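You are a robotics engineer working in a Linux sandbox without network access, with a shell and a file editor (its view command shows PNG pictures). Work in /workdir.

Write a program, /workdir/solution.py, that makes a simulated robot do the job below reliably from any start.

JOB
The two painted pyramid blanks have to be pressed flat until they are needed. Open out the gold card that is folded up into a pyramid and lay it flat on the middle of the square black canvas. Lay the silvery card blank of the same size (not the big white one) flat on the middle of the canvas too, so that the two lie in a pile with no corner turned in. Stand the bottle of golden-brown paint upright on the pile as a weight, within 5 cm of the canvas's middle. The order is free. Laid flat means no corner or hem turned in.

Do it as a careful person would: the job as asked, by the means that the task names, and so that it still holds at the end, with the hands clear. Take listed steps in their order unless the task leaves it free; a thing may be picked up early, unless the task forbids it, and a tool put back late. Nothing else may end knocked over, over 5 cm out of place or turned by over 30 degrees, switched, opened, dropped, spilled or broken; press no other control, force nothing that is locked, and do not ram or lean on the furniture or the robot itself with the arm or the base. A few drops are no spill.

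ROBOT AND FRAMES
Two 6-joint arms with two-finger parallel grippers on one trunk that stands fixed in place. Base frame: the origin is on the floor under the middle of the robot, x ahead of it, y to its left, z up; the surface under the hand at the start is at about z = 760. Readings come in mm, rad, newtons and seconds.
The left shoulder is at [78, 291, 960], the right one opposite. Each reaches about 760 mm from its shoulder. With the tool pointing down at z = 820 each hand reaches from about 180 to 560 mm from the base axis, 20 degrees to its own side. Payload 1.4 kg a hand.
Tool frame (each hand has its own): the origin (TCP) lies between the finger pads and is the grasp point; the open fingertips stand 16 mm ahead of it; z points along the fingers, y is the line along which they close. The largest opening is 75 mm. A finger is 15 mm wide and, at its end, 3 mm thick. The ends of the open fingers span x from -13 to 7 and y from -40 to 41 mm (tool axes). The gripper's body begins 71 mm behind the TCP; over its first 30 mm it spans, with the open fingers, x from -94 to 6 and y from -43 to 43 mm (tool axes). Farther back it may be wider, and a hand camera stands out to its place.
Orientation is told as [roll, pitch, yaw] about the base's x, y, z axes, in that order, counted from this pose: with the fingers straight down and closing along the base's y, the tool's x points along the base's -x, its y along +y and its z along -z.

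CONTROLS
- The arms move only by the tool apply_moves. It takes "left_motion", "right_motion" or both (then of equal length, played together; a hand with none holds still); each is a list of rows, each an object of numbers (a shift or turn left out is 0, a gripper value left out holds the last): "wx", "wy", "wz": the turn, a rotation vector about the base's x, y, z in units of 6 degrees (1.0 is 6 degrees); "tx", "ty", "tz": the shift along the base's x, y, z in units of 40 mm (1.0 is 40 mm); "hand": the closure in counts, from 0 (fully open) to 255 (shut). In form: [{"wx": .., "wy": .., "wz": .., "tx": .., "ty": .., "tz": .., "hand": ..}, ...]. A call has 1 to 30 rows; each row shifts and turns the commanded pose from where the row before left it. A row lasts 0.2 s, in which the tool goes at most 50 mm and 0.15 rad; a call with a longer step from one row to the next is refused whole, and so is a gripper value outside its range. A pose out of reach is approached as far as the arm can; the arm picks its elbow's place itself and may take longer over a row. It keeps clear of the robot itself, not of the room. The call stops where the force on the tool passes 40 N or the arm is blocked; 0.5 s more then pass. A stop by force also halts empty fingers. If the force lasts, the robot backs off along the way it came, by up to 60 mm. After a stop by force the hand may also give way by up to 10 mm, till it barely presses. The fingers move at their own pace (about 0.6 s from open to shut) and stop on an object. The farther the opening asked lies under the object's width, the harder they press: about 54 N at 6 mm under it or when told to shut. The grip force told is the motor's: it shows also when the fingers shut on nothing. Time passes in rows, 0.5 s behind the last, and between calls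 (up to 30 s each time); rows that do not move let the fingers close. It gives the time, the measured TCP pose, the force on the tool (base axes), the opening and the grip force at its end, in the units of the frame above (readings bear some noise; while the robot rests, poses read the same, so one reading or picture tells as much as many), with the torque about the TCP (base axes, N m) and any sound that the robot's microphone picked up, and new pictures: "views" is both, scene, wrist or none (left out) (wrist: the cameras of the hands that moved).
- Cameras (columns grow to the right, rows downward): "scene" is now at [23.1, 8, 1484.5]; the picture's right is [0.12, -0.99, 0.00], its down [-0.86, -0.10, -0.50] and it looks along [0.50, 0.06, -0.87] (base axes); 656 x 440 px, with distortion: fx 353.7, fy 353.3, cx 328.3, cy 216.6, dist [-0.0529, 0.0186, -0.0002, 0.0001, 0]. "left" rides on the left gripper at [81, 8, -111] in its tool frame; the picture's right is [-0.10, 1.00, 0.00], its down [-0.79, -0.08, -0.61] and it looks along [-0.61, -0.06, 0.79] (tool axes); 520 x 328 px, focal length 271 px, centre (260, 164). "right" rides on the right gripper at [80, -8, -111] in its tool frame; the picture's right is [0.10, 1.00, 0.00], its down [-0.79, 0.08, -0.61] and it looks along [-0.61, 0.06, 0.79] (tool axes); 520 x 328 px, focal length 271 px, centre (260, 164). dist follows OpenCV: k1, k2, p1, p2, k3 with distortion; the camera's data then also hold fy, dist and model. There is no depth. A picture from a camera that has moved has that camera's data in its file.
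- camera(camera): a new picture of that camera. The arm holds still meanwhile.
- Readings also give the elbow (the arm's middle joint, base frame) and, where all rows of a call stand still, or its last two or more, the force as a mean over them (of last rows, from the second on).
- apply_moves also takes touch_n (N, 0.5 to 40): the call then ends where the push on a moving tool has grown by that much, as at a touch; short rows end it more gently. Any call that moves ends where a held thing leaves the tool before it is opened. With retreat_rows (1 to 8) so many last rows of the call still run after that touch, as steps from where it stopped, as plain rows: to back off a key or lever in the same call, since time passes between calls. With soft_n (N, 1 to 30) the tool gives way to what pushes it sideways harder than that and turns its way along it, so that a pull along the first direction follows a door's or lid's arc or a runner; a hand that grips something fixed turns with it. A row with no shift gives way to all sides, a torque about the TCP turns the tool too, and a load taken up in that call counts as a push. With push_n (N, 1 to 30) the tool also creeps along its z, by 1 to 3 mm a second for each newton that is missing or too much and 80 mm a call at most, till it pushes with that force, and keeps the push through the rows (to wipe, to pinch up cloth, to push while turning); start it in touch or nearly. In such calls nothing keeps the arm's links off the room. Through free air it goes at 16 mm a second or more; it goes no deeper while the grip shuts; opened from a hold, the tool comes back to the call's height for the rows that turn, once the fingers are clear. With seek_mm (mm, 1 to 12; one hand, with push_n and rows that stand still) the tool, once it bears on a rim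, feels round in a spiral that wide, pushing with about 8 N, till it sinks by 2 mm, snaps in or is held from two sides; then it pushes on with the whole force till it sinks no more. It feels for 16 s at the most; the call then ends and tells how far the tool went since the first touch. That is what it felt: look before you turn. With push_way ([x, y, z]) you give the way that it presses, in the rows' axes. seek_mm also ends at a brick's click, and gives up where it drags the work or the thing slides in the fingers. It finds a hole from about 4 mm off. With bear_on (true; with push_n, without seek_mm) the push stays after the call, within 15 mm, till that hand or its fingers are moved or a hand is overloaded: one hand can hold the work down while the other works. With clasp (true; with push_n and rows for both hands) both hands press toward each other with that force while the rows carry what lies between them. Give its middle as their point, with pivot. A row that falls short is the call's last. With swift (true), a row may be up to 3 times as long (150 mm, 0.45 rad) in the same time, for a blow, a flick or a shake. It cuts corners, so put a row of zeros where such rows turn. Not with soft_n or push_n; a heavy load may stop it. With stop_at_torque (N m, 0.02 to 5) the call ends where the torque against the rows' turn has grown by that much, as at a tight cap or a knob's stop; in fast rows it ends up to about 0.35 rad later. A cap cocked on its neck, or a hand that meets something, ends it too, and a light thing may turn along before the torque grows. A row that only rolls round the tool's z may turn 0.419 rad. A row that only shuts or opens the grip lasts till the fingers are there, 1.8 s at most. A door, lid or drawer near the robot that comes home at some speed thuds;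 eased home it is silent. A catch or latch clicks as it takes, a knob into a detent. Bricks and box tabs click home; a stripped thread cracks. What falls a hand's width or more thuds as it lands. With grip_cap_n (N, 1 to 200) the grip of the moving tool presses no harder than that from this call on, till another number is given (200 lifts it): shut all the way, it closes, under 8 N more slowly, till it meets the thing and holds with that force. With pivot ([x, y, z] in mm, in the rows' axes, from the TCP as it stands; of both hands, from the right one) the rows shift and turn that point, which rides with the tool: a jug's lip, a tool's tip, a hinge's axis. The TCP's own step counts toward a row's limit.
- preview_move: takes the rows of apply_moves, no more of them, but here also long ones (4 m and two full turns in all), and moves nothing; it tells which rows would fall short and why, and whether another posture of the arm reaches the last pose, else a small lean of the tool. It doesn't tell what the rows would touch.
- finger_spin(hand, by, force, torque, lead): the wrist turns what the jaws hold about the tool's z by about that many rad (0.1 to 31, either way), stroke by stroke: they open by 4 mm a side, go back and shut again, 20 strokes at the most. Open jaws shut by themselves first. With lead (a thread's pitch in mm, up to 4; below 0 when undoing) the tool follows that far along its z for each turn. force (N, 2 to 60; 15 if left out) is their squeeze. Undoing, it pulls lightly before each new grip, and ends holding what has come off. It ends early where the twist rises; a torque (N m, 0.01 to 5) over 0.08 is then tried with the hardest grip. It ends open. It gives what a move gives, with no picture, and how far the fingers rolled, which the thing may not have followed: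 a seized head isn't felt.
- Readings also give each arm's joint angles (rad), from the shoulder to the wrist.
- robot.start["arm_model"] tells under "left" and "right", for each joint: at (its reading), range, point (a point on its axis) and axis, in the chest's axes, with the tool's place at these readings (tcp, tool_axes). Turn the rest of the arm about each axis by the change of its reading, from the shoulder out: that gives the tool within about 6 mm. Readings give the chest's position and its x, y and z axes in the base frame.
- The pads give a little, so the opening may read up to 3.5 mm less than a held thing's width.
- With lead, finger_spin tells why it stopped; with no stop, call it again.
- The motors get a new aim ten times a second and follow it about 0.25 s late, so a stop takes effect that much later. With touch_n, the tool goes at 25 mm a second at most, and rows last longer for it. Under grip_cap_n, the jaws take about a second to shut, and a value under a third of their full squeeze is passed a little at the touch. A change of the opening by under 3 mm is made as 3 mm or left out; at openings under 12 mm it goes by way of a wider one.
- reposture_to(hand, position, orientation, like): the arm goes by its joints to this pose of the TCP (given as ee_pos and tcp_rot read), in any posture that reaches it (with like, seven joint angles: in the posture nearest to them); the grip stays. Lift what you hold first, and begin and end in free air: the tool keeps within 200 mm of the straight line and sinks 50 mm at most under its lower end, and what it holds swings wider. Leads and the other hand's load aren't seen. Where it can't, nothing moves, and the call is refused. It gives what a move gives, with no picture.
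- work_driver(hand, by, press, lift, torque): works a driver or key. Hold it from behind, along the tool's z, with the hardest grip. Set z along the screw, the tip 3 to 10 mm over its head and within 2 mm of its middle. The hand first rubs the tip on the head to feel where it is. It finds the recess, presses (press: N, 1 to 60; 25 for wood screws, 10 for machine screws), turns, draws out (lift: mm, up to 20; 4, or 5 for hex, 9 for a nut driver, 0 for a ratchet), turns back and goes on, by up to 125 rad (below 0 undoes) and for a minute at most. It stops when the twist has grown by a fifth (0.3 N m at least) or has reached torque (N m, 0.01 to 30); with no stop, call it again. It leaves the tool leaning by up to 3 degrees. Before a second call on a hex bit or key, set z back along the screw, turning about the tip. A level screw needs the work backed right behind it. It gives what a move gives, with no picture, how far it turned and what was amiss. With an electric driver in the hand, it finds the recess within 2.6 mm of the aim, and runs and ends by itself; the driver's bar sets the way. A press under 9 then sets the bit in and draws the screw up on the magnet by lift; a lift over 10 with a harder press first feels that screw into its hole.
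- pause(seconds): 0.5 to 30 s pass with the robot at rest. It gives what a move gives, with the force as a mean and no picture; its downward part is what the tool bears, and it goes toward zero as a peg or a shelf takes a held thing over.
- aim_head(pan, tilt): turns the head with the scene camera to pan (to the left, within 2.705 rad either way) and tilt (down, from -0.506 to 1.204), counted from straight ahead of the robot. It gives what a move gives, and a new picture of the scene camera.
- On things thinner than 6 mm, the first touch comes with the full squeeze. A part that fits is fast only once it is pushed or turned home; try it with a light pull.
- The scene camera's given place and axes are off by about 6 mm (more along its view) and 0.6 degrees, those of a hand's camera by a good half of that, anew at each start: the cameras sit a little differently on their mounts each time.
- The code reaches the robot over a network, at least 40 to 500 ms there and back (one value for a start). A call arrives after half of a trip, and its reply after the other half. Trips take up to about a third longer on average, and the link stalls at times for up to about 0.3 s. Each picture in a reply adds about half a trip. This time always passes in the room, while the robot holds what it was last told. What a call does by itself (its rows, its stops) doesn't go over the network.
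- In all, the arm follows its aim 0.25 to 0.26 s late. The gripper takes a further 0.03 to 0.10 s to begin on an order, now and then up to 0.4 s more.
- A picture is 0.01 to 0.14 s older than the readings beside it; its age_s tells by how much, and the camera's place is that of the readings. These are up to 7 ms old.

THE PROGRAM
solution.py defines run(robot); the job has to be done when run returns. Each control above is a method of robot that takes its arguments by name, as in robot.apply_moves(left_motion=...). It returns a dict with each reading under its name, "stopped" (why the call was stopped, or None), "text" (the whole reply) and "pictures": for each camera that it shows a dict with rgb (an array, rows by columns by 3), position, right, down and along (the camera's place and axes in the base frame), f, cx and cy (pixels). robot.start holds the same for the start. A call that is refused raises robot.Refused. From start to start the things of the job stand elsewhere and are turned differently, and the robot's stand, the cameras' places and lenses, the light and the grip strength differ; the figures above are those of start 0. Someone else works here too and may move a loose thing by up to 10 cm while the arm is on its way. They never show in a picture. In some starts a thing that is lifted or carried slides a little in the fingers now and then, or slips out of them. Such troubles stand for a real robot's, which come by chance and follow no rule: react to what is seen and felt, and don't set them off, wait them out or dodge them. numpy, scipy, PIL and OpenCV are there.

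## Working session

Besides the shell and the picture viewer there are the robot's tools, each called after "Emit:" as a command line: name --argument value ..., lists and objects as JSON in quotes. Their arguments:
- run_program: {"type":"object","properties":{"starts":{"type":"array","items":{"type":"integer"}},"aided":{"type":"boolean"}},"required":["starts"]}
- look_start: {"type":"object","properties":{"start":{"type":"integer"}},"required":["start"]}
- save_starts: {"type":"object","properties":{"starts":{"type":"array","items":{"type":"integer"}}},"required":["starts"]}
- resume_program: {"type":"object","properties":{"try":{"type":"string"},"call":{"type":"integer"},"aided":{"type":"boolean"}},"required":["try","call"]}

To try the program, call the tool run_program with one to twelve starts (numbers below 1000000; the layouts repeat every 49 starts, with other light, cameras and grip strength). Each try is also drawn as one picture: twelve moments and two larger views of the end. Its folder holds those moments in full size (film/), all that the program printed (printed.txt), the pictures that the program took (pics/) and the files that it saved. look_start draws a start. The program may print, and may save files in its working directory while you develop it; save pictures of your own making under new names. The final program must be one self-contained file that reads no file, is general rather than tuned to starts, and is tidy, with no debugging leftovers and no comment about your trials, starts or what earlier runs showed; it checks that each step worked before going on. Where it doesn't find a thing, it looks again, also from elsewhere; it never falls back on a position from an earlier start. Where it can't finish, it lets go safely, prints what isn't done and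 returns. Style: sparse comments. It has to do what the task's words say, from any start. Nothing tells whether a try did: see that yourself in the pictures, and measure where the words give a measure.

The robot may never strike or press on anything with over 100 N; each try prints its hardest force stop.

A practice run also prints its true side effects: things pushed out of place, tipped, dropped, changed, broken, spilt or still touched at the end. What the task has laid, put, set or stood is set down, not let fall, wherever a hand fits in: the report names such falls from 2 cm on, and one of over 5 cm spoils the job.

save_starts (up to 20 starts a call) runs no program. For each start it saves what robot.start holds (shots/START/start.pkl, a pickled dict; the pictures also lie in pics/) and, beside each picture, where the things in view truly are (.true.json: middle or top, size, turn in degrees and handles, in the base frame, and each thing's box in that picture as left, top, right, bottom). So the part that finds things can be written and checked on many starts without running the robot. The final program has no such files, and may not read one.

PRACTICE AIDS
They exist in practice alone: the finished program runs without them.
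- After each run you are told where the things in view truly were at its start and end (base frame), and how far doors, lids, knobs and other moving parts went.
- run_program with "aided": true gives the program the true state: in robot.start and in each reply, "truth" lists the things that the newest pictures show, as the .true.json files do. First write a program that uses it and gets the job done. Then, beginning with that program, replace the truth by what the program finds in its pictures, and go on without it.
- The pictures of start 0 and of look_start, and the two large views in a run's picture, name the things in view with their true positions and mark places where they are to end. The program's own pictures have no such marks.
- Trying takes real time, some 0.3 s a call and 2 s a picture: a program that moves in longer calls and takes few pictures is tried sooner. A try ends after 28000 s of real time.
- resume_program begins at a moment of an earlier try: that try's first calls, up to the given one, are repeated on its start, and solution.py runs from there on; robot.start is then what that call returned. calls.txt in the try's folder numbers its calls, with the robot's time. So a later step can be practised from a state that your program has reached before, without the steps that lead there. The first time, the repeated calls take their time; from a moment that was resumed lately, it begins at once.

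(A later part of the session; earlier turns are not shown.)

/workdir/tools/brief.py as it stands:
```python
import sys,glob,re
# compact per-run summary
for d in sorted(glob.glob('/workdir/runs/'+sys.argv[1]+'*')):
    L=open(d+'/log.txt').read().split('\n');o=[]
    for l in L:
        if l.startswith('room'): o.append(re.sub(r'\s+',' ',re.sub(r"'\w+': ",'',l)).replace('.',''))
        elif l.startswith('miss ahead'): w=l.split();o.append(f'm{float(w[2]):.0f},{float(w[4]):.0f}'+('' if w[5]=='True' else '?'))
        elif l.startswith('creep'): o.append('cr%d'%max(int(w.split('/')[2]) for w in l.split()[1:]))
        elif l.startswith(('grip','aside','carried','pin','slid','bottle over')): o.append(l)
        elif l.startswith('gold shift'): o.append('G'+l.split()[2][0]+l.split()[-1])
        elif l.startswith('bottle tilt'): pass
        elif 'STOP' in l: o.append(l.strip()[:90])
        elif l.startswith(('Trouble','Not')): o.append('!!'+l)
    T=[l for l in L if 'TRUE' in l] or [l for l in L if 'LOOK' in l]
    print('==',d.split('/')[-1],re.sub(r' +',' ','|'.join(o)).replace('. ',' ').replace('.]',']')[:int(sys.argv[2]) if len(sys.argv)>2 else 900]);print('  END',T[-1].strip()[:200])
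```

Emit:
run_program --starts '[108,111,135,125,114,115,116,118,119,120]' --aided true

```text
start 108: the program ran to its end; ended at 635 s after 364 calls; force stops 0; side effects: none; picture: runs/034_start108/film.png
truly, at the start (base frame, mm): folded gold pyramid middle [726.0, 142.0, 792.0], its own corners [[603.0, 150.0, 767.0], [603.0, 141.0, 767.0], [789.0, 32.0, 762.0], [795.0, 248.0, 762.0]], 73% lying open; middle of the canvas top [312.0, -2.0, 775.0], turned -93.0 degrees; top silver blank middle [672.0, 139.0, 764.0], its own corners [[774.0, 1.0, 764.0], [828.0, 210.0, 761.0], [615.0, 264.0, 767.0], [558.0, 59.0, 766.0]], 100% lying open; gold paint bottle middle [762.0, -267.0, 807.0], turned -79.0 degrees; black canvas panel middle [312.0, -2.0, 768.0], turned -93.0 degrees; dial middle [290.0, -470.0, 808.0], turned to 0.0 degrees (shut 0.0, open 355.0); kitchen timer middle [290.0, -470.0, 777.0], turned 100.0 degrees; brush rinsing jar middle [450.0, -500.0, 807.0], turned 90.0 degrees; dish of gold paint middle [590.0, -380.0, 774.0], turned 90.0 degrees
truly, at the end (base frame, mm): folded gold pyramid middle [329.0, -16.0, 789.0], its own corners [[182.0, 66.0, 788.0], [232.0, -134.0, 829.0], [428.0, -113.0, 776.0], [394.0, 100.0, 779.0]], 100% lying open; middle of the canvas top [312.0, -1.0, 775.0], turned -93.0 degrees; top silver blank middle [271.0, -58.0, 781.0], its own corners [[420.0, -144.0, 786.0], [383.0, 68.0, 777.0], [169.0, 33.0, 798.0], [199.0, -175.0, 777.0]], 100% lying open; gold paint bottle middle [762.0, -267.0, 807.0], turned -79.0 degrees; black canvas panel middle [312.0, -1.0, 768.0], turned -93.0 degrees; dial middle [290.0, -470.0, 808.0], turned to 0.0 degrees (shut 0.0, open 355.0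); kitchen timer middle [290.0, -470.0, 777.0], turned 100.0 degrees
truly, parts that move: dial turns from 0 (shut) to 355 (open) degrees: 0 at the start, 0 to 0 on the way, 0 at the end
Trouble: the cards are not where they were
Trouble: the cards are not where they were
Trouble: the cards are not where they were
Trouble: the cards are not where they were
Trouble: the cards are not where they were
Trouble: the cards are not where they were
Trouble: a move was stopped
Trouble: a move was stopped
Trouble: a move was stopped
Not done: the silver card is not on the canvas's middle; the bottle does not stand on the canvas's middle

start 111: the program ran to its end; ended at 203 s after 122 calls; force stops 0; side effects: none; picture: runs/034_start111/film.png
truly, at the start (base frame, mm): folded gold pyramid middle [726.0, 142.0, 792.0], its own corners [[603.0, 150.0, 767.0], [603.0, 141.0, 767.0], [789.0, 32.0, 762.0], [795.0, 248.0, 762.0]], 73% lying open; middle of the canvas top [387.0, 95.0, 775.0], turned -2.0 degrees; top silver blank middle [672.0, 139.0, 764.0], its own corners [[774.0, 1.0, 764.0], [828.0, 210.0, 761.0], [615.0, 264.0, 767.0], [558.0, 59.0, 766.0]], 100% lying open; gold paint bottle middle [747.0, -178.0, 807.0], turned -55.0 degrees; black canvas panel middle [387.0, 95.0, 768.0], turned -2.0 degrees
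truly, at the end (base frame, mm): folded gold pyramid middle [398.0, 85.0, 778.0], its own corners [[234.0, 119.0, 777.0], [336.0, -71.0, 778.0], [525.0, 31.0, 783.0], [424.0, 221.0, 781.0]], 100% lying open; middle of the canvas top [387.0, 95.0, 775.0], turned -2.0 degrees; top silver blank middle [382.0, 84.0, 777.0], its own corners [[534.0, 3.0, 777.0], [492.0, 216.0, 778.0], [277.0, 172.0, 778.0], [313.0, -38.0, 779.0]], 100% lying open; gold paint bottle middle [373.0, 90.0, 824.0], turned -16.0 degrees; small spray bottle trigger middle [321.0, -649.0, 940.0], turned to -0.0 degrees (shut 0.0, open 20.0); dial middle [290.0, -470.0, 808.0], turned to 0.0 degrees (shut 0.0, open 355.0); small spray bottle middle [310.0, -620.0, 872.0], turned 110.0 degrees; kitchen timer middle [290.0, -470.0, 777.0], turned 100.0 degrees; brush rinsing jar middle [450.0, -500.0, 807.0], turned 90.0 degrees; big white pyramid blank middle [564.0, 436.0, 761.0], its own corners [[425.0, 594.0, 762.0], [361.0, 334.0, 761.0], [656.0, 286.0, 764.0], [698.0, 545.0, 765.0]], 100% lying open; gold paint cap middle [373.0, 90.0, 866.0], turned -16.0 degrees; sponge middle [550.0, -610.0, 775.0]; dish of gold paint middle [590.0, -380.0, 774.0], turned 90.0 degrees
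truly, parts that move: dial turns from 0 (shut) to 355 (open) degrees: 0 at the start, 0 to 0 on the way, 0 at the end; small spray bottle trigger turns from 0 (shut) to 20 (open) degrees: -0 at the start, -0 to -0 on the way, -0 at the end
Done.

start 135: the program ran to its end; ended at 128 s after 75 calls; force stops 0; side effects: canvas is still touched; picture: runs/034_start135/film.png
truly, at the start (base frame, mm): folded gold pyramid middle [726.0, 142.0, 792.0], its own corners [[603.0, 150.0, 767.0], [603.0, 141.0, 767.0], [789.0, 32.0, 762.0], [795.0, 248.0, 762.0]], 73% lying open; middle of the canvas top [369.0, 81.0, 775.0], turned -33.0 degrees; top silver blank middle [672.0, 139.0, 764.0], its own corners [[774.0, 1.0, 764.0], [828.0, 210.0, 761.0], [615.0, 264.0, 767.0], [558.0, 59.0, 766.0]], 100% lying open; gold paint bottle middle [756.0, -197.0, 807.0], turned -9.0 degrees; black canvas panel middle [369.0, 81.0, 768.0], turned -33.0 degrees; dial middle [290.0, -470.0, 808.0], turned to 0.0 degrees (shut 0.0, open 355.0); kitchen timer middle [290.0, -470.0, 777.0], turned 100.0 degrees
truly, at the end (base frame, mm): folded gold pyramid middle [391.0, 131.0, 803.0], its own corners [[326.0, 24.0, 780.0], [345.0, 14.0, 780.0], [516.0, 144.0, 771.0], [322.0, 239.0, 775.0]], 77% lying open; middle of the canvas top [268.0, 59.0, 775.0], turned -36.0 degrees; top silver blank middle [365.0, 77.0, 777.0], its own corners [[533.0, 109.0, 775.0], [367.0, 248.0, 772.0], [228.0, 79.0, 779.0], [388.0, -61.0, 779.0]], 100% lying open; gold paint bottle middle [756.0, -197.0, 807.0], turned -9.0 degrees; small spray bottle trigger middle [321.0, -649.0, 940.0], turned to -0.0 degrees (shut 0.0, open 20.0); dial middle [290.0, -470.0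, 808.0], turned to 0.0 degrees (shut 0.0, open 355.0); small spray bottle middle [310.0, -620.0, 872.0], turned 110.0 degrees; kitchen timer middle [290.0, -470.0, 777.0], turned 100.0 degrees; brush rinsing jar middle [450.0, -500.0, 807.0], turned 90.0 degrees; sponge middle [550.0, -610.0, 775.0]; big white pyramid blank middle [564.0, 436.0, 761.0], its own corners [[425.0, 594.0, 762.0], [361.0, 334.0, 761.0], [656.0, 286.0, 764.0], [698.0, 545.0, 765.0]], 100% lying open; dish of gold paint middle [590.0, -380.0, 774.0], turned 90.0 degrees
truly, parts that move: dial turns from 0 (shut) to 355 (open) degrees: 0 at the start, 0 to 0 on the way, 0 at the end; small spray bottle trigger turns from 0 (shut) to 20 (open) degrees: -0 at the start, -0 to -0 on the way, -0 at the end
Trouble: a place is out of reach
Trouble: a place is out of reach
Trouble: a place is out of reach
Trouble: a place is out of reach
Trouble: a place is out of reach
Trouble: a place is out of reach
Trouble: a place is out of reach
Trouble: a place is out of reach
Not done: the gold card is not on the canvas's middle; the silver card is not on the canvas's middle; the gold card does not lie flat; the bottle does not stand on the canvas's middle

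start 125: the program ran to its end; ended at 210 s after 121 calls; force stops 0; side effects: none; picture: runs/034_start125/film.png
truly, at the start (base frame, mm): folded gold pyramid middle [726.0, 142.0, 792.0], its own corners [[603.0, 150.0, 767.0], [603.0, 141.0, 767.0], [789.0, 32.0, 762.0], [795.0, 248.0, 762.0]], 73% lying open; middle of the canvas top [387.0, 55.0, 775.0], turned -179.0 degrees; top silver blank middle [672.0, 139.0, 764.0], its own corners [[774.0, 1.0, 764.0], [828.0, 210.0, 761.0], [615.0, 264.0, 767.0], [558.0, 59.0, 766.0]], 100% lying open; gold paint bottle middle [749.0, -196.0, 807.0], turned 7.0 degrees; black canvas panel middle [387.0, 55.0, 768.0], turned -179.0 degrees; dial middle [290.0, -470.0, 808.0], turned to 0.0 degrees (shut 0.0, open 355.0)
truly, at the end (base frame, mm): folded gold pyramid middle [395.0, 61.0, 778.0], its own corners [[228.0, 77.0, 778.0], [350.0, -101.0, 778.0], [527.0, 22.0, 782.0], [406.0, 199.0, 782.0]], 100% lying open; middle of the canvas top [387.0, 55.0, 775.0], turned -179.0 degrees; top silver blank middle [382.0, 55.0, 776.0], its own corners [[543.0, -3.0, 777.0], [471.0, 201.0, 778.0], [265.0, 127.0, 778.0], [331.0, -75.0, 779.0]], 100% lying open; gold paint bottle middle [365.0, 53.0, 824.0], turned 91.0 degrees; small spray bottle trigger middle [321.0, -649.0, 940.0], turned to -0.0 degrees (shut 0.0, open 20.0); dial middle [290.0, -470.0, 808.0], turned to 0.0 degrees (shut 0.0, open 355.0); small spray bottle middle [310.0, -620.0, 872.0], turned 110.0 degrees; kitchen timer middle [290.0, -470.0, 777.0], turned 100.0 degrees; brush rinsing jar middle [450.0, -500.0, 807.0], turned 90.0 degrees; big white pyramid blank middle [564.0, 436.0, 761.0], its own corners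 [[425.0, 594.0, 762.0], [361.0, 334.0, 761.0], [656.0, 286.0, 764.0], [698.0, 545.0, 765.0]], 100% lying open; sponge middle [550.0, -610.0, 775.0]; dish of gold paint middle [590.0, -380.0, 774.0], turned 90.0 degrees
truly, parts that move: dial turns from 0 (shut) to 355 (open) degrees: 0 at the start, 0 to 0 on the way, 0 at the end; small spray bottle trigger turns from 0 (shut) to 20 (open) degrees: -0 at the start, -0 to -0 on the way, -0 at the end
Done.

start 114: the program ran to its end; ended at 225 s after 133 calls; force stops 0; side effects: none; picture: runs/034_start114/film.png
truly, at the start (base frame, mm): folded gold pyramid middle [726.0, 142.0, 792.0], its own corners [[603.0, 150.0, 767.0], [603.0, 141.0, 767.0], [789.0, 32.0, 762.0], [795.0, 248.0, 762.0]], 73% lying open; middle of the canvas top [352.0, 102.0, 775.0], turned -174.0 degrees; top silver blank middle [672.0, 139.0, 764.0], its own corners [[774.0, 1.0, 764.0], [828.0, 210.0, 761.0], [615.0, 263.0, 767.0], [558.0, 59.0, 766.0]], 100% lying open; gold paint bottle middle [732.0, -223.0, 807.0], turned -62.0 degrees; black canvas panel middle [352.0, 102.0, 768.0], turned -174.0 degrees; dial middle [290.0, -470.0, 808.0], turned to 0.0 degrees (shut 0.0, open 355.0)
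truly, at the end (base frame, mm): folded gold pyramid middle [356.0, 105.0, 777.0], its own corners [[188.0, 111.0, 778.0], [321.0, -59.0, 779.0], [490.0, 73.0, 781.0], [358.0, 243.0, 782.0]], 100% lying open; middle of the canvas top [352.0, 102.0, 775.0], turned -174.0 degrees; top silver blank middle [345.0, 97.0, 777.0], its own corners [[509.0, 48.0, 777.0], [426.0, 248.0, 778.0], [224.0, 162.0, 778.0], [302.0, -36.0, 779.0]], 100% lying open; gold paint bottle middle [343.0, 96.0, 824.0], turned 0.0 degrees; dial middle [290.0, -470.0, 808.0], turned to 0.0 degrees (shut 0.0, open 355.0); small spray bottle middle [310.0, -620.0, 872.0], turned 110.0 degrees; kitchen timer middle [290.0, -470.0, 777.0], turned 100.0 degrees; brush rinsing jar middle [450.0, -500.0, 807.0], turned 90.0 degrees; big white pyramid blank middle [564.0, 436.0, 761.0], its own corners [[426.0, 594.0, 762.0], [361.0, 334.0, 761.0], [656.0, 286.0, 764.0], [698.0, 545.0, 765.0]], 100% lying open; gold paint cap middle [343.0, 96.0, 866.0], turned 0.0 degrees; sponge middle [550.0, -610.0, 775.0]; dish of gold paint middle [590.0, -380.0, 774.0], turned 90.0 degrees
truly, parts that move: dial turns from 0 (shut) to 355 (open) degrees: 0 at the start, 0 to 0 on the way, 0 at the end
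Done.

start 115: the program ran to its end; ended at 297 s after 147 calls; force stops 0; side effects: none; picture: runs/034_start115/film.png
truly, at the start (base frame, mm): folded gold pyramid middle [726.0, 192.0, 792.0], its own corners [[603.0, 200.0, 767.0], [603.0, 191.0, 767.0], [789.0, 82.0, 762.0], [795.0, 298.0, 762.0]], 73% lying open; middle of the canvas top [386.0, 182.0, 775.0], turned -95.0 degrees; top silver blank middle [672.0, 189.0, 764.0], its own corners [[774.0, 51.0, 764.0], [828.0, 260.0, 761.0], [615.0, 313.0, 767.0], [558.0, 109.0, 766.0]], 100% lying open; gold paint bottle middle [478.0, -40.0, 807.0], turned -58.0 degrees; black canvas panel middle [386.0, 182.0, 768.0], turned -95.0 degrees; gold paint cap middle [478.0, -40.0, 849.0], turned -58.0 degrees; big white pyramid blank middle [564.0, 486.0, 761.0], its own corners [[426.0, 644.0, 762.0], [361.0, 384.0, 761.0], [656.0, 336.0, 764.0], [698.0, 595.0, 765.0]], 100% lying open
truly, at the end (base frame, mm): folded gold pyramid middle [405.0, 185.0, 778.0], its own corners [[240.0, 218.0, 778.0], [344.0, 28.0, 779.0], [533.0, 133.0, 782.0], [429.0, 321.0, 782.0]], 100% lying open; middle of the canvas top [386.0, 182.0, 775.0], turned -95.0 degrees; top silver blank middle [391.0, 180.0, 776.0], its own corners [[547.0, 108.0, 777.0], [493.0, 318.0, 778.0], [281.0, 261.0, 778.0], [330.0, 54.0, 779.0]], 100% lying open; gold paint bottle middle [379.0, 176.0, 824.0], turned -17.0 degrees; small spray bottle middle [310.0, -570.0, 872.0], turned 110.0 degrees; dial middle [290.0, -420.0, 808.0], turned to 0.0 degrees (shut 0.0, open 355.0); kitchen timer middle [290.0, -420.0, 777.0], turned 100.0 degrees; brush rinsing jar middle [450.0, -450.0, 807.0], turned 90.0 degrees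; gold paint cap middle [379.0, 176.0, 866.0], turned -17.0 degrees; sponge middle [550.0, -560.0, 775.0]; big white pyramid blank middle [564.0, 486.0, 761.0], its own corners [[426.0, 644.0, 762.0], [361.0, 384.0, 761.0], [656.0, 336.0, 764.0], [698.0, 595.0, 765.0]], 100% lying open; black canvas panel middle [386.0, 182.0, 768.0], turned -95.0 degrees
truly, parts that move: dial turns from 0 (shut) to 355 (open) degrees: 0 at the start, 0 to 0 on the way, 0 at the end
Done.

start 116: the program ran to its end; ended at 207 s after 120 calls; force stops 0; side effects: none; picture: runs/034_start116/film.png
truly, at the start (base frame, mm): folded gold pyramid middle [726.0, 92.0, 789.0], its own corners [[602.0, 101.0, 762.0], [601.0, 89.0, 763.0], [789.0, -18.0, 760.0], [795.0, 198.0, 760.0]], 75% lying open; middle of the canvas top [363.0, 39.0, 775.0], turned 126.0 degrees; top silver blank middle [672.0, 89.0, 761.0], its own corners [[774.0, -49.0, 761.0], [828.0, 160.0, 760.0], [615.0, 213.0, 763.0], [557.0, 9.0, 763.0]], 100% lying open; gold paint bottle middle [680.0, -185.0, 807.0], turned 128.0 degrees; black canvas panel middle [363.0, 39.0, 768.0], turned 126.0 degrees; big white pyramid blank middle [564.0, 386.0, 761.0], its own corners [[426.0, 544.0, 762.0], [361.0, 284.0, 761.0], [656.0, 236.0, 764.0], [698.0, 495.0, 765.0]], 100% lying open
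truly, at the end (base frame, mm): folded gold pyramid middle [376.0, 39.0, 778.0], its own corners [[208.0, 37.0, 778.0], [349.0, -127.0, 779.0], [511.0, 14.0, 783.0], [371.0, 177.0, 781.0]], 100% lying open; middle of the canvas top [363.0, 39.0, 775.0], turned 126.0 degrees; top silver blank middle [363.0, 33.0, 776.0], its own corners [[531.0, 0.0, 777.0], [429.0, 191.0, 777.0], [236.0, 86.0, 778.0], [332.0, -104.0, 779.0]], 100% lying open; gold paint bottle middle [347.0, 41.0, 824.0], turned -148.0 degrees; dial middle [290.0, -520.0, 808.0], turned to 0.0 degrees (shut 0.0, open 355.0); kitchen timer middle [290.0, -520.0, 777.0], turned 100.0 degrees; small spray bottle middle [310.0, -670.0, 872.0], turned 110.0 degrees; brush rinsing jar middle [450.0, -550.0, 807.0], turned 90.0 degrees; big white pyramid blank middle [564.0, 386.0, 761.0], its own corners [[426.0, 544.0, 762.0], [361.0, 284.0, 761.0], [656.0, 236.0, 764.0], [698.0, 495.0, 765.0]], 100% lying open; dish of white glue middle [515.0, 675.0, 774.0], turned 90.0 degrees; dish of gold paint middle [590.0, -430.0, 774.0], turned 90.0 degrees; sponge middle [550.0, -660.0, 775.0]
truly, parts that move: dial turns from 0 (shut) to 355 (open) degrees: 0 at the start, 0 to 0 on the way, 0 at the end
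Done.

start 118: the program ran to its end; ended at 202 s after 118 calls; force stops 0; side effects: none; picture: runs/034_start118/film.png
truly, at the start (base frame, mm): folded gold pyramid middle [676.0, 92.0, 792.0], its own corners [[553.0, 100.0, 767.0], [553.0, 91.0, 767.0], [739.0, -18.0, 762.0], [745.0, 198.0, 762.0]], 73% lying open; middle of the canvas top [344.0, 28.0, 775.0], turned 95.0 degrees; top silver blank middle [622.0, 89.0, 764.0], its own corners [[724.0, -49.0, 764.0], [778.0, 160.0, 761.0], [565.0, 214.0, 767.0], [508.0, 9.0, 766.0]], 100% lying open; gold paint bottle middle [497.0, -301.0, 807.0], turned -63.0 degrees; black canvas panel middle [344.0, 28.0, 768.0], turned 95.0 degrees; gold paint cap middle [497.0, -301.0, 849.0], turned -63.0 degrees; big white pyramid blank middle [514.0, 386.0, 761.0], its own corners [[375.0, 544.0, 762.0], [311.0, 284.0, 761.0], [606.0, 236.0, 764.0], [648.0, 495.0, 765.0]], 100% lying open; dish of gold paint middle [540.0, -430.0, 774.0], turned 90.0 degrees; kitchen timer middle [240.0, -520.0, 777.0], turned 100.0 degrees
truly, at the end (base frame, mm): folded gold pyramid middle [350.0, 26.0, 777.0], its own corners [[182.0, 20.0, 778.0], [327.0, -140.0, 779.0], [486.0, 4.0, 782.0], [342.0, 164.0, 781.0]], 100% lying open; middle of the canvas top [344.0, 28.0, 775.0], turned 95.0 degrees; top silver blank middle [338.0, 23.0, 776.0], its own corners [[507.0, -4.0, 777.0], [399.0, 183.0, 777.0], [210.0, 72.0, 778.0], [312.0, -115.0, 779.0]], 100% lying open; gold paint bottle middle [328.0, 21.0, 824.0], turned 2.0 degrees; dial middle [240.0, -520.0, 808.0], turned to 0.0 degrees (shut 0.0, open 355.0); kitchen timer middle [240.0, -520.0, 777.0], turned 100.0 degrees; small spray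 bottle middle [260.0, -670.0, 872.0], turned 110.0 degrees; brush rinsing jar middle [400.0, -550.0, 807.0], turned 90.0 degrees; big white pyramid blank middle [514.0, 386.0, 761.0], its own corners [[375.0, 544.0, 762.0], [311.0, 284.0, 761.0], [606.0, 236.0, 764.0], [648.0, 495.0, 765.0]], 100% lying open; dish of gold paint middle [540.0, -430.0, 774.0], turned 90.0 degrees; dish of white glue middle [465.0, 675.0, 774.0], turned 90.0 degrees; sponge middle [500.0, -660.0, 775.0]
truly, parts that move: dial turns from 0 (shut) to 355 (open) degrees: 0 at the start, 0 to 0 on the way, 0 at the end
Done.

start 119: the program ran to its end; ended at 199 s after 108 calls; force stops 0; side effects: none; picture: runs/034_start119/film.png
truly, at the start (base frame, mm): folded gold pyramid middle [726.0, 192.0, 792.0], its own corners [[603.0, 200.0, 767.0], [603.0, 191.0, 767.0], [789.0, 82.0, 762.0], [795.0, 298.0, 762.0]], 73% lying open; middle of the canvas top [352.0, -2.0, 775.0], turned -176.0 degrees; top silver blank middle [672.0, 189.0, 764.0], its own corners [[774.0, 51.0, 764.0], [828.0, 260.0, 761.0], [615.0, 313.0, 767.0], [558.0, 109.0, 766.0]], 100% lying open; gold paint bottle middle [734.0, -167.0, 807.0], turned 137.0 degrees; black canvas panel middle [352.0, -2.0, 768.0], turned -176.0 degrees; dial middle [290.0, -420.0, 808.0], turned to 0.0 degrees (shut 0.0, open 355.0); kitchen timer middle [290.0, -420.0, 777.0], turned 100.0 degrees
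truly, at the end (base frame, mm): folded gold pyramid middle [361.0, 6.0, 778.0], its own corners [[193.0, 15.0, 778.0], [322.0, -158.0, 779.0], [494.0, -29.0, 782.0], [366.0, 143.0, 782.0]], 100% lying open; top silver blank middle [352.0, -3.0, 776.0], its own corners [[518.0, -45.0, 777.0], [426.0, 151.0, 778.0], [228.0, 57.0, 778.0], [314.0, -138.0, 779.0]], 100% lying open; gold paint bottle middle [337.0, -4.0, 824.0], turned 173.0 degrees; small spray bottle trigger middle [320.0, -599.0, 940.0], turned to -0.0 degrees (shut 0.0, open 20.0); small spray bottle middle [310.0, -570.0, 872.0], turned 110.0 degrees; dial middle [290.0, -420.0, 808.0], turned to 0.0 degrees (shut 0.0, open 355.0); kitchen timer middle [290.0, -420.0, 777.0], turned 100.0 degrees; brush rinsing jar middle [450.0, -450.0, 807.0], turned 90.0 degrees; sponge middle [550.0, -560.0, 775.0]; big white pyramid blank middle [564.0, 486.0, 761.0], its own corners [[426.0, 644.0, 762.0], [361.0, 384.0, 761.0], [656.0, 336.0, 764.0], [698.0, 595.0, 765.0]], 100% lying open
truly, parts that move: dial turns from 0 (shut) to 355 (open) degrees: 0 at the start, 0 to 0 on the way, 0 at the end; small spray bottle trigger turns from 0 (shut) to 20 (open) degrees: -0 at the start, -0 to -0 on the way, -0 at the end
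Done.

start 120: the program ran to its end; ended at 302 s after 155 calls; force stops 0; side effects: gold paint/cap is still touched; picture: runs/034_start120/film.png
truly, at the start (base frame, mm): folded gold pyramid middle [676.0, 142.0, 792.0], its own corners [[553.0, 150.0, 767.0], [553.0, 141.0, 767.0], [739.0, 32.0, 762.0], [745.0, 248.0, 762.0]], 73% lying open; middle of the canvas top [291.0, 23.0, 775.0], turned 120.0 degrees; top silver blank middle [622.0, 139.0, 764.0], its own corners [[724.0, 1.0, 764.0], [778.0, 210.0, 761.0], [565.0, 264.0, 767.0], [508.0, 59.0, 766.0]], 100% lying open; gold paint bottle middle [389.0, -265.0, 807.0], turned -115.0 degrees; black canvas panel middle [291.0, 23.0, 768.0], turned 120.0 degrees; gold paint cap middle [389.0, -265.0, 849.0], turned -115.0 degrees; big white pyramid blank middle [514.0, 436.0, 761.0], its own corners [[375.0, 594.0, 762.0], [311.0, 334.0, 761.0], [606.0, 286.0, 764.0], [648.0, 545.0, 765.0]], 100% lying open; dial middle [240.0, -470.0, 808.0], turned to 0.0 degrees (shut 0.0, open 355.0)
truly, at the end (base frame, mm): folded gold pyramid middle [292.0, 20.0, 787.0], its own corners [[132.0, -15.0, 776.0], [285.0, -144.0, 776.0], [429.0, 17.0, 779.0], [264.0, 155.0, 781.0]], 100% lying open; middle of the canvas top [291.0, 23.0, 775.0], turned 120.0 degrees; top silver blank middle [281.0, 15.0, 777.0], its own corners [[452.0, 4.0, 777.0], [327.0, 180.0, 777.0], [148.0, 51.0, 777.0], [268.0, -125.0, 779.0]], 100% lying open; gold paint bottle middle [196.0, -465.0, 1011.0], turned -152.0 degrees; gold paint cap middle [203.0, -470.0, 1052.0], turned -152.0 degrees; small spray bottle trigger middle [271.0, -649.0, 940.0], turned to -0.0 degrees (shut 0.0, open 20.0);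 dial middle [240.0, -470.0, 808.0], turned to 0.0 degrees (shut 0.0, open 355.0); small spray bottle middle [260.0, -620.0, 872.0], turned 110.0 degrees; kitchen timer middle [240.0, -470.0, 777.0], turned 100.0 degrees; brush rinsing jar middle [400.0, -500.0, 807.0], turned 90.0 degrees; big white pyramid blank middle [514.0, 436.0, 761.0], its own corners [[375.0, 594.0, 762.0], [311.0, 334.0, 761.0], [606.0, 286.0, 764.0], [648.0, 545.0, 765.0]], 100% lying open; sponge middle [500.0, -610.0, 775.0]
truly, parts that move: dial turns from 0 (shut) to 355 (open) degrees: 0 at the start, 0 to 0 on the way, 0 at the end; small spray bottle trigger turns from 0 (shut) to 20 (open) degrees: -0 at the start, -0 to -0 on the way, -0 at the end
Trouble: no surface is felt
Trouble: a move was stopped
Trouble: not found: bottle
Not done: the gold card does not lie flat; the bottle does not stand on the canvas's middle
```

```bash
cd /workdir && sed -i "s/elif l.startswith('bottle tilt').*/elif l.startswith('bottle tilt'): pass/; s/'pin','bare',/'pin',/; s/'cap ',//" tools/brief.py; python tools/brief.py 034 600
```

```text
== 034_start108 room [0 0 0] az 35 bottle gap 159 [ 31 33 35 55 84 108] {43, 0, 91, 34, 25}|m19,-6|cr9|grip 1.4|carried 1.4|Gl0.52|pin [-19 -70 1] 28|Gr0.6|Gl0.57|slid [ 12 -58 0] [ 10 -53 1]|pin [ -18 -102 1] 29|Gr0.71|Gl0.45|slid [ 7 -57 0] [ 8 -54 1]|pin [ -22 -113 1] 22|Gr0.6|Gl0.41|slid [ 0 -58 0] [ 7 -50 0]|pin [ -28 -119 1] 15|Gr0.57|Gl0.3|!!Trouble: the cards are not where they were|pin [ -29 -116 1] 17|Gr0.63|Gl0.32|!!Trouble: the cards are not where they were|pin [ -28 -114 1] 17|Gr0.63|Gl0.3|!!Trouble: the cards are not where they were|pin [ -32 -114 1] 19|Gr0.67|Gl0.33|slid [-18 -59 0] [ -9 -53 0]
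  END TRUE can [312  -1] sil [-16 -56] c69 az 9 top 39 open 1.0 gold [ -6 -21] c23 az -172 top 75 open 1.0 w [564 436] bot [ 450 -266] z 0.0 tilt 0
== 034_start111 room [ 30 -10 0] az 33 bottle gap 120 [31 21 21 38 44 63] {37, 0, 15, 183, 32}|m16,-6|cr11|grip 1.4|carried 1.4|Gl0.6|pin [-63 -43 1] 28|Gr0.72|Gl0.57|slid [-23 -22 0] [-17 -22 1]|Gl0.57|bottle over 36.0 sag 14 10 true z 39.0 tilt 3 at [-14 -4]
  END TRUE can [387  95] sil [18 -8] c12 az 11 top 19 open 1.0 gold [ -8 -20] c15 az -152 top 23 open 1.0 w [564 436] bot [-14  -5] z 17.0 tilt 0
== 034_start114 room [10 0 0] az 34 bottle gap 168 [30 27 27 45 60 72] {39, 0, 15, 192, 23}|m15,-0|m16,-4|cr10|grip 1.5|carried 1.5|Gl0.66|pin [-57 -46 1] 28|Gr0.67|Gl0.55|slid [-15 -25 0] [ -8 -22 1]|Gl0.53|bottle over 36.3 sag 13 13 true z 34.0 tilt 3 at [-8 -8]
  END TRUE can [352 102] sil [14  3] c9 az 23 top 19 open 1.0 gold [-13 -10] c5 az -142 top 22 open 1.0 w [564 436] bot [-9 -6] z 17.0 tilt 0
== 034_start115 room [ 20 -10 0] az 36 bottle gap -33 [31 18 22 44 53 63] {34, 0, 15, 191, 29}|aside to [ 525 -180 760]|bottle over 36.0 sag 9 5 true z 22.0 tilt 1 at [ 131 -357]|room [ 20 -10 0] az 36 bottle gap 77 [31 19 22 44 56 63] {34, 0, 15, 192, 31}|m17,-7|cr15|grip 1.4|carried 1.4|Gl0.63|pin [-51 -52 1] 28|Gr0.77|Gl0.6|slid [-36 -31 0] [-34 -28 0]|Gl0.5|bottle over 35.7 sag 8 10 true z 29.0 tilt 2 at [-8 -6]
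  END TRUE can [386 182] sil [28  2] c5 az 15 top 19 open 1.0 gold [ 0 -7] c19 az -151 top 22 open 1.0 w [564 486] bot [-7 -6] z 17.0 tilt 0
== 034_start116 room [ 10 -10 0] az 31 bottle gap 84 [31 40 49 57 65 73] {53, 0, 15, 172, 31}|m13,-7|cr15|grip 1.6|carried 1.6|Gl0.61|pin [-48 -48 1] 28|Gr0.8|Gl0.6|slid [-27 -35 0] [-21 -34 1]|Gl0.54|bottle over 36.3 sag 14 6 true z 38.0 tilt 4 at [-17 2]
  END TRUE can [363  39] sil [20  4] c6 az 28 top 19 open 1.0 gold [ -4 -14] c13 az -139 top 23 open 1.0 w [564 386] bot [-16   2] z 17.0 tilt 0
== 034_start118 room [40 0 0] az 32 bottle gap 48 [30 27 27 50 62 76] {39, 0, 15, 125, 18}|m13,-1|m15,-5|cr9|grip 1.4|carried 1.4|Gl0.61|pin [-44 -58 1] 28|Gr0.58|Gl0.52|slid [-12 -28 0] [ -6 -28 1]|Gl0.52|bottle over 36.2 sag 8 9 true z 31.0 tilt 2 at [-17 -9]
  END TRUE can [344  28] sil [14  5] c8 az 30 top 19 open 1.0 gold [-10 -16] c6 az -138 top 22 open 1.0 w [514 386] bot [-16  -7] z 17.0 tilt 0
== 034_start119 room [0 0 0] az 39 bottle gap 161 [31 32 36 48 61 73] {42, 0, 15, 51, 22}|m17,-4|cr14|grip 1.5|carried 1.5|Gl0.64|pin [-49 -39 1] 28|Gr0.7|Gl0.57|slid [-24 -40 0] [-23 -40 1]|Gl0.73|bottle over 35.7 sag 14 9 true z 41.0 tilt 3 at [-17 -3]
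  END TRUE can [352  -2] sil [21  7] c1 az 25 top 19 open 1.0 gold [-9 -6] c12 az -143 top 22 open 1.0 w [564 486] bot [-15  -2] z 17.0 tilt 0
== 034_start120 room [0 0 0] az 38 bottle gap -20 [31 35 42 50 66 87] {42, 0, 15, 69, 21}|aside to [ 360 -420 760]|bottle over 36.1 sag 3 9 true z 10.0 tilt 2 at [ 58 -439]|room [0 0 0] az 38 bottle gap 77 [31 42 49 58 74 87] {43, 0, 15, 69, 21}|m22,-6|cr9|grip 1.4|carried 1.4|Gl0.77|pin [-38 -61 1] 28|Gr0.76|Gl0.53|slid [-23 -41 0] [-16 -40 2]|Gl0.66|STOP call 119 None t: 254.2|bottle over 36.4 sag 3 0 true z 28.0 tilt 3 at [ -8 -65]|STOP call 121 None t: 255.7|STOP call 122 None t: 256.7|STOP call 123 None t: 257.7|STOP call 124 None t: 258.7|STOP call 125 None t: 259.7|STOP call 126 None t: 260.7|STOP call
  END TRUE can [291  23] sil [9 4] c13 az 35 top 21 open 1.0 gold [-11 -18] c3 az -130 top 47 open 1.0 w [514 436] bot [ -95 -488] z 196.0 tilt 12
== 034_start125 room [30 0 0] az 34 bottle gap 149 [30 24 35 47 58 66] {37, 0, 16, 145, 22}|m12,-4|cr15|grip 1.4|carried 1.4|Gl0.64|pin [-56 -45 1] 28|Gr0.76|Gl0.52|slid [-15 -28 0] [-10 -27 1]|Gl0.54|bottle over 35.8 sag 14 9 true z 42.0 tilt 2 at [-22 -4]
  END TRUE can [387  55] sil [17  7] c5 az 19 top 19 open 1.0 gold [-10  -6] c10 az -145 top 22 open 1.0 w [564 436] bot [-22  -2] z 17.0 tilt 0
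== 034_start135 room [0 0 0] az 36 bottle gap 170 [30 35 48 61 74 91] {46, 0, 107, 99, 21}|m-3,13|m18,-4|cr12|grip 1.4|carried 1.4|!!Trouble: a place is out of reach|!!Trouble: a place is out of reach|!!Trouble: a place is out of reach|!!Trouble: a place is out of reach|!!Trouble: a place is out of reach|!!Trouble: a place is out of reach|!!Trouble: a place is out of reach|!!Trouble: a place is out of reach|!!Not done: the gold card is not on the canvas's middle; the silver card is not on the canvas's middle; the gold card does not lie flat; the bottle does not stand on the canvas's middle
  END TRUE can [268  59] sil [112  35] c99 az 50 top 20 open 1.0 gold [125  76] c143 az -116 top 100 open 0.77 w [564 436] bot [ 488 -256] z 0.0 tilt 0
```

```bash
cd /workdir && wc -l src/*.py && cat src/a_motion.py
```

```text
  211 src/a_motion.py
   98 src/b_view.py
  291 src/c_find.py
  151 src/d_plan.py
  455 src/e_job.py
   60 src/z_dev.py
 1266 total
from functools import cached_property
from itertools import cycle

import cv2
import numpy as np
from scipy.optimize import least_squares  #dev
from scipy.spatial.transform import Rotation

UP = np.array([0.0, 0.0, 1.0])
TOOL_DOWN = np.diag([-1.0, 1.0, -1.0])
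JOINTS = [0, 1, 3, 4, 5, 6]
FRICTION_LAG = np.array([4, 15, 8, 6, 6, 5]) / 1000
SHUT = 255


class Trouble(Exception):
    """A step cannot be done."""


def rot(vector):
    return Rotation.from_rotvec(vector).as_matrix()


def rotvec(matrix):
    return Rotation.from_matrix(matrix).as_rotvec()


def rot_z(degrees):
    return rot(np.multiply.outer(np.radians(degrees), UP))


def heading(degrees):
    return rot_z(degrees)[:, 0]


def azimuth(vector):
    return np.degrees(np.arctan2(vector[1], vector[0]))


def wrap(degrees, period=360.0):
    return (degrees + period / 2) % period - period / 2


def at_height(point, z):
    return np.array([point[0], point[1], z], float)


def flat_distance(a, b):
    return float(np.hypot(a[0] - b[0], a[1] - b[1]))


def capped(vector, length):
    return vector * length / max(np.linalg.norm(vector), length)


def tool(az, tilt, roll=0.0):
    """Fingers leaning by tilt towards az; roll +90 puts the camera on their left."""
    return rot_z(az) @ rot([0, -np.radians(tilt), 0]) @ TOOL_DOWN @ rot_z(roll)


def counts(opening):
    return int(round(SHUT * (1 - opening / 75)))


class Arm:
    """One arm's kinematics, and the pose that it was last told."""

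    def __init__(self, start, side):
        model = start["arm_model"][side]
        origin, axes = np.array(start["chest position"]), np.array(start["chest axes"])
        self.side = side
        self.zero = np.array(model["at"])[JOINTS]
        self.limits = np.array(model["range"])[JOINTS]
        self.points = np.array(model["point"])[JOINTS] @ axes + origin
        self.axes = np.array(model["axis"])[JOINTS] @ axes
        self.axes /= np.linalg.norm(self.axes, axis=1)[:, None]
        self.tcp = np.array(model["tcp"]) @ axes + origin
        self.frame = Rotation.from_matrix((np.array(model["tool_axes"]) @ axes).T).as_matrix()
        self.sync(start)

    def chain(self, q):
        turns = rot(self.axes * (np.asarray(q) - self.zero)[:, None])
        R, shift, points, axes = np.eye(3), np.zeros(3), [], []
        for point, axis, turn in zip(self.points, self.axes, turns):
            points.append(R @ point + shift)
            axes.append(R @ axis)
            shift = shift + R @ (point - turn @ point)
            R = R @ turn
        return R @ self.tcp + shift, R @ self.frame, np.array(points), np.array(axes)

    def pose(self, q=None):
        return self.chain(self.q if q is None else q)[:2]

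    def track(self, p, R, q, margin=0.04):
        """Joint angles for the pose, found from q on, and what they miss it by."""
        for _ in range(40):
            now, frame, points, axes = self.chain(q)
            error = np.r_[p - now, 200 * rotvec(R @ frame.T)]
            if np.linalg.norm(error) < 0.1:
                break
            jac = np.r_[np.cross(axes, now - points).T, 200 * axes.T]
            step = np.linalg.solve(jac.T @ jac + 50 * np.eye(6), jac.T @ error)
            step *= min(1, 0.5 / max(abs(step).max(), 1e-9))
            before, q = q, np.clip(q + step, self.limits[:, 0] + margin, self.limits[:, 1] - margin)
            if abs(q - before).max() < 1e-4:
                break
        return q, np.linalg.norm(error)

    def solve(self, p, R):
        """Joint angles for the pose, or None."""
        swing = -np.radians(self.bearing(p - 150 * R[:, 2]))
        for roll in (0.0, 1.5, -1.5):
            q, miss = self.track(p, R, np.array([swing, 0.6, 1.5, 0.5, 1.57, roll]))
            if miss < 1:
                return q
        return None

    def bearing(self, point):
        return azimuth(point - self.points[0])

    def points_over(self, point, z):
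        """Points over this one at a height of at least z, each nearer to the shoulder."""
        return [at_height(point - back * heading(self.bearing(point)), max(point[2], z)) for back in (0, 25, 50)]

    def measured(self, reply):
        angles = Rotation.from_euler("xyz", reply[self.side + "_tcp_rot"])
        return np.array(reply[self.side + "_ee_pos"]), angles.as_matrix() @ TOOL_DOWN

    def sync(self, reply):
        self.told = self.measured(reply)
        self.q = self.track(*self.told, np.array(reply[self.side + "_joint angles"])[JOINTS], 0)[0]
        self.lead = np.zeros(6)

    def line(self, p, R=None, step=30.0, q=None):
        """Joint angles along a straight move, or None where it leaves the reach."""
        q = self.q if q is None else q
        p0, R0 = self.pose(q)
        turn = np.zeros(3) if R is None else rotvec(R @ R0.T)
        count = int(max(np.linalg.norm(p - p0) / step, np.linalg.norm(turn) / min(0.1, step / 200))) + 1
        path = []
        for share in np.arange(1, count + 1) / count:
            q, miss = self.track(p0 + share * (p - p0), rot(share * turn) @ R0, q)
            if miss > 2:
                return None
            path.append(q)
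        return path

    def swing(self, goal, q=None):
        """Joint angles along a move by the joints."""
        q = self.q if q is None else q
        fine = [q + s * (goal - q) for s in np.linspace(0, 1, 13)]
        poses = [self.pose(each) for each in fine]
        rows = max(max(np.linalg.norm(b[0] - a[0]) / 36, np.linalg.norm(rotvec(b[1] @ a[1].T)) / 0.11)
                   for a, b in zip(poses, poses[1:]))
        count = int(12 * rows) + 1
        return [q + (i + 1) / count * (goal - q) for i in range(count)]

    def row(self, q):
        """The next row, leading each joint by the lag that its friction causes."""
        self.lead = np.clip(self.lead + 4 * (q - self.q), -FRICTION_LAG, FRICTION_LAG)
        self.q = q
        p, R = self.pose(q + self.lead)
        shift, turn = capped(p - self.told[0], 49), capped(rotvec(R @ self.told[1].T), 0.147)
        self.told = self.told[0] + shift, rot(turn) @ self.told[1]
        values = np.r_[shift / 40, np.degrees(turn) / 6]
        return dict(zip(("tx", "ty", "tz", "wx", "wy", "wz"), map(float, values)))


class Body:
    """Plays joint paths on the robot and keeps its latest reply."""

    def __init__(self, robot):
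        self.robot, self.reply = robot, robot.start
        self.left, self.right = Arm(robot.start, "left"), Arm(robot.start, "right")

    def play(self, paths, hand=None, rest=0, views=None, **options):
        """True if the paths were played to their ends."""
        if any(path is None for path in paths.values()):
            raise Trouble("a pose is out of reach")
        length = max(map(len, paths.values())) + rest
        for first in range(0, length, 30):
            call = dict(options)
            for arm, path in paths.items():
                rows = [arm.row(path[min(i, len(path) - 1)]) for i in range(first, min(first + 30, length))]
                if hand is not None:
                    rows[0]["hand"] = hand
                call[arm.side + "_motion"] = rows
            if views and first + 30 >= length:
                call["views"] = views
            try:
                self.reply = self.robot.apply_moves(**call)
                stopped = self.reply["stopped"] or "out of reach" in self.reply["text"]
            except self.robot.Refused:
                stopped = True
            if stopped:
                self.left.sync(self.reply)
                self.right.sync(self.reply)
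                return False
        return True

    def slide(self, arm, p, R=None, step=30.0, **options):
        return self.play({arm: arm.line(p, R, step)}, **options)

    def shift(self, arm, by, step=30.0, **options):
        return self.slide(arm, arm.pose()[0] + by, None, step, **options)

    def grip(self, arm, hand, rest=3, **options):
        return self.play({arm: [arm.q]}, hand, rest, **options)

    def opening(self, arm):
        return self.reply[arm.side + "_opening"]
```

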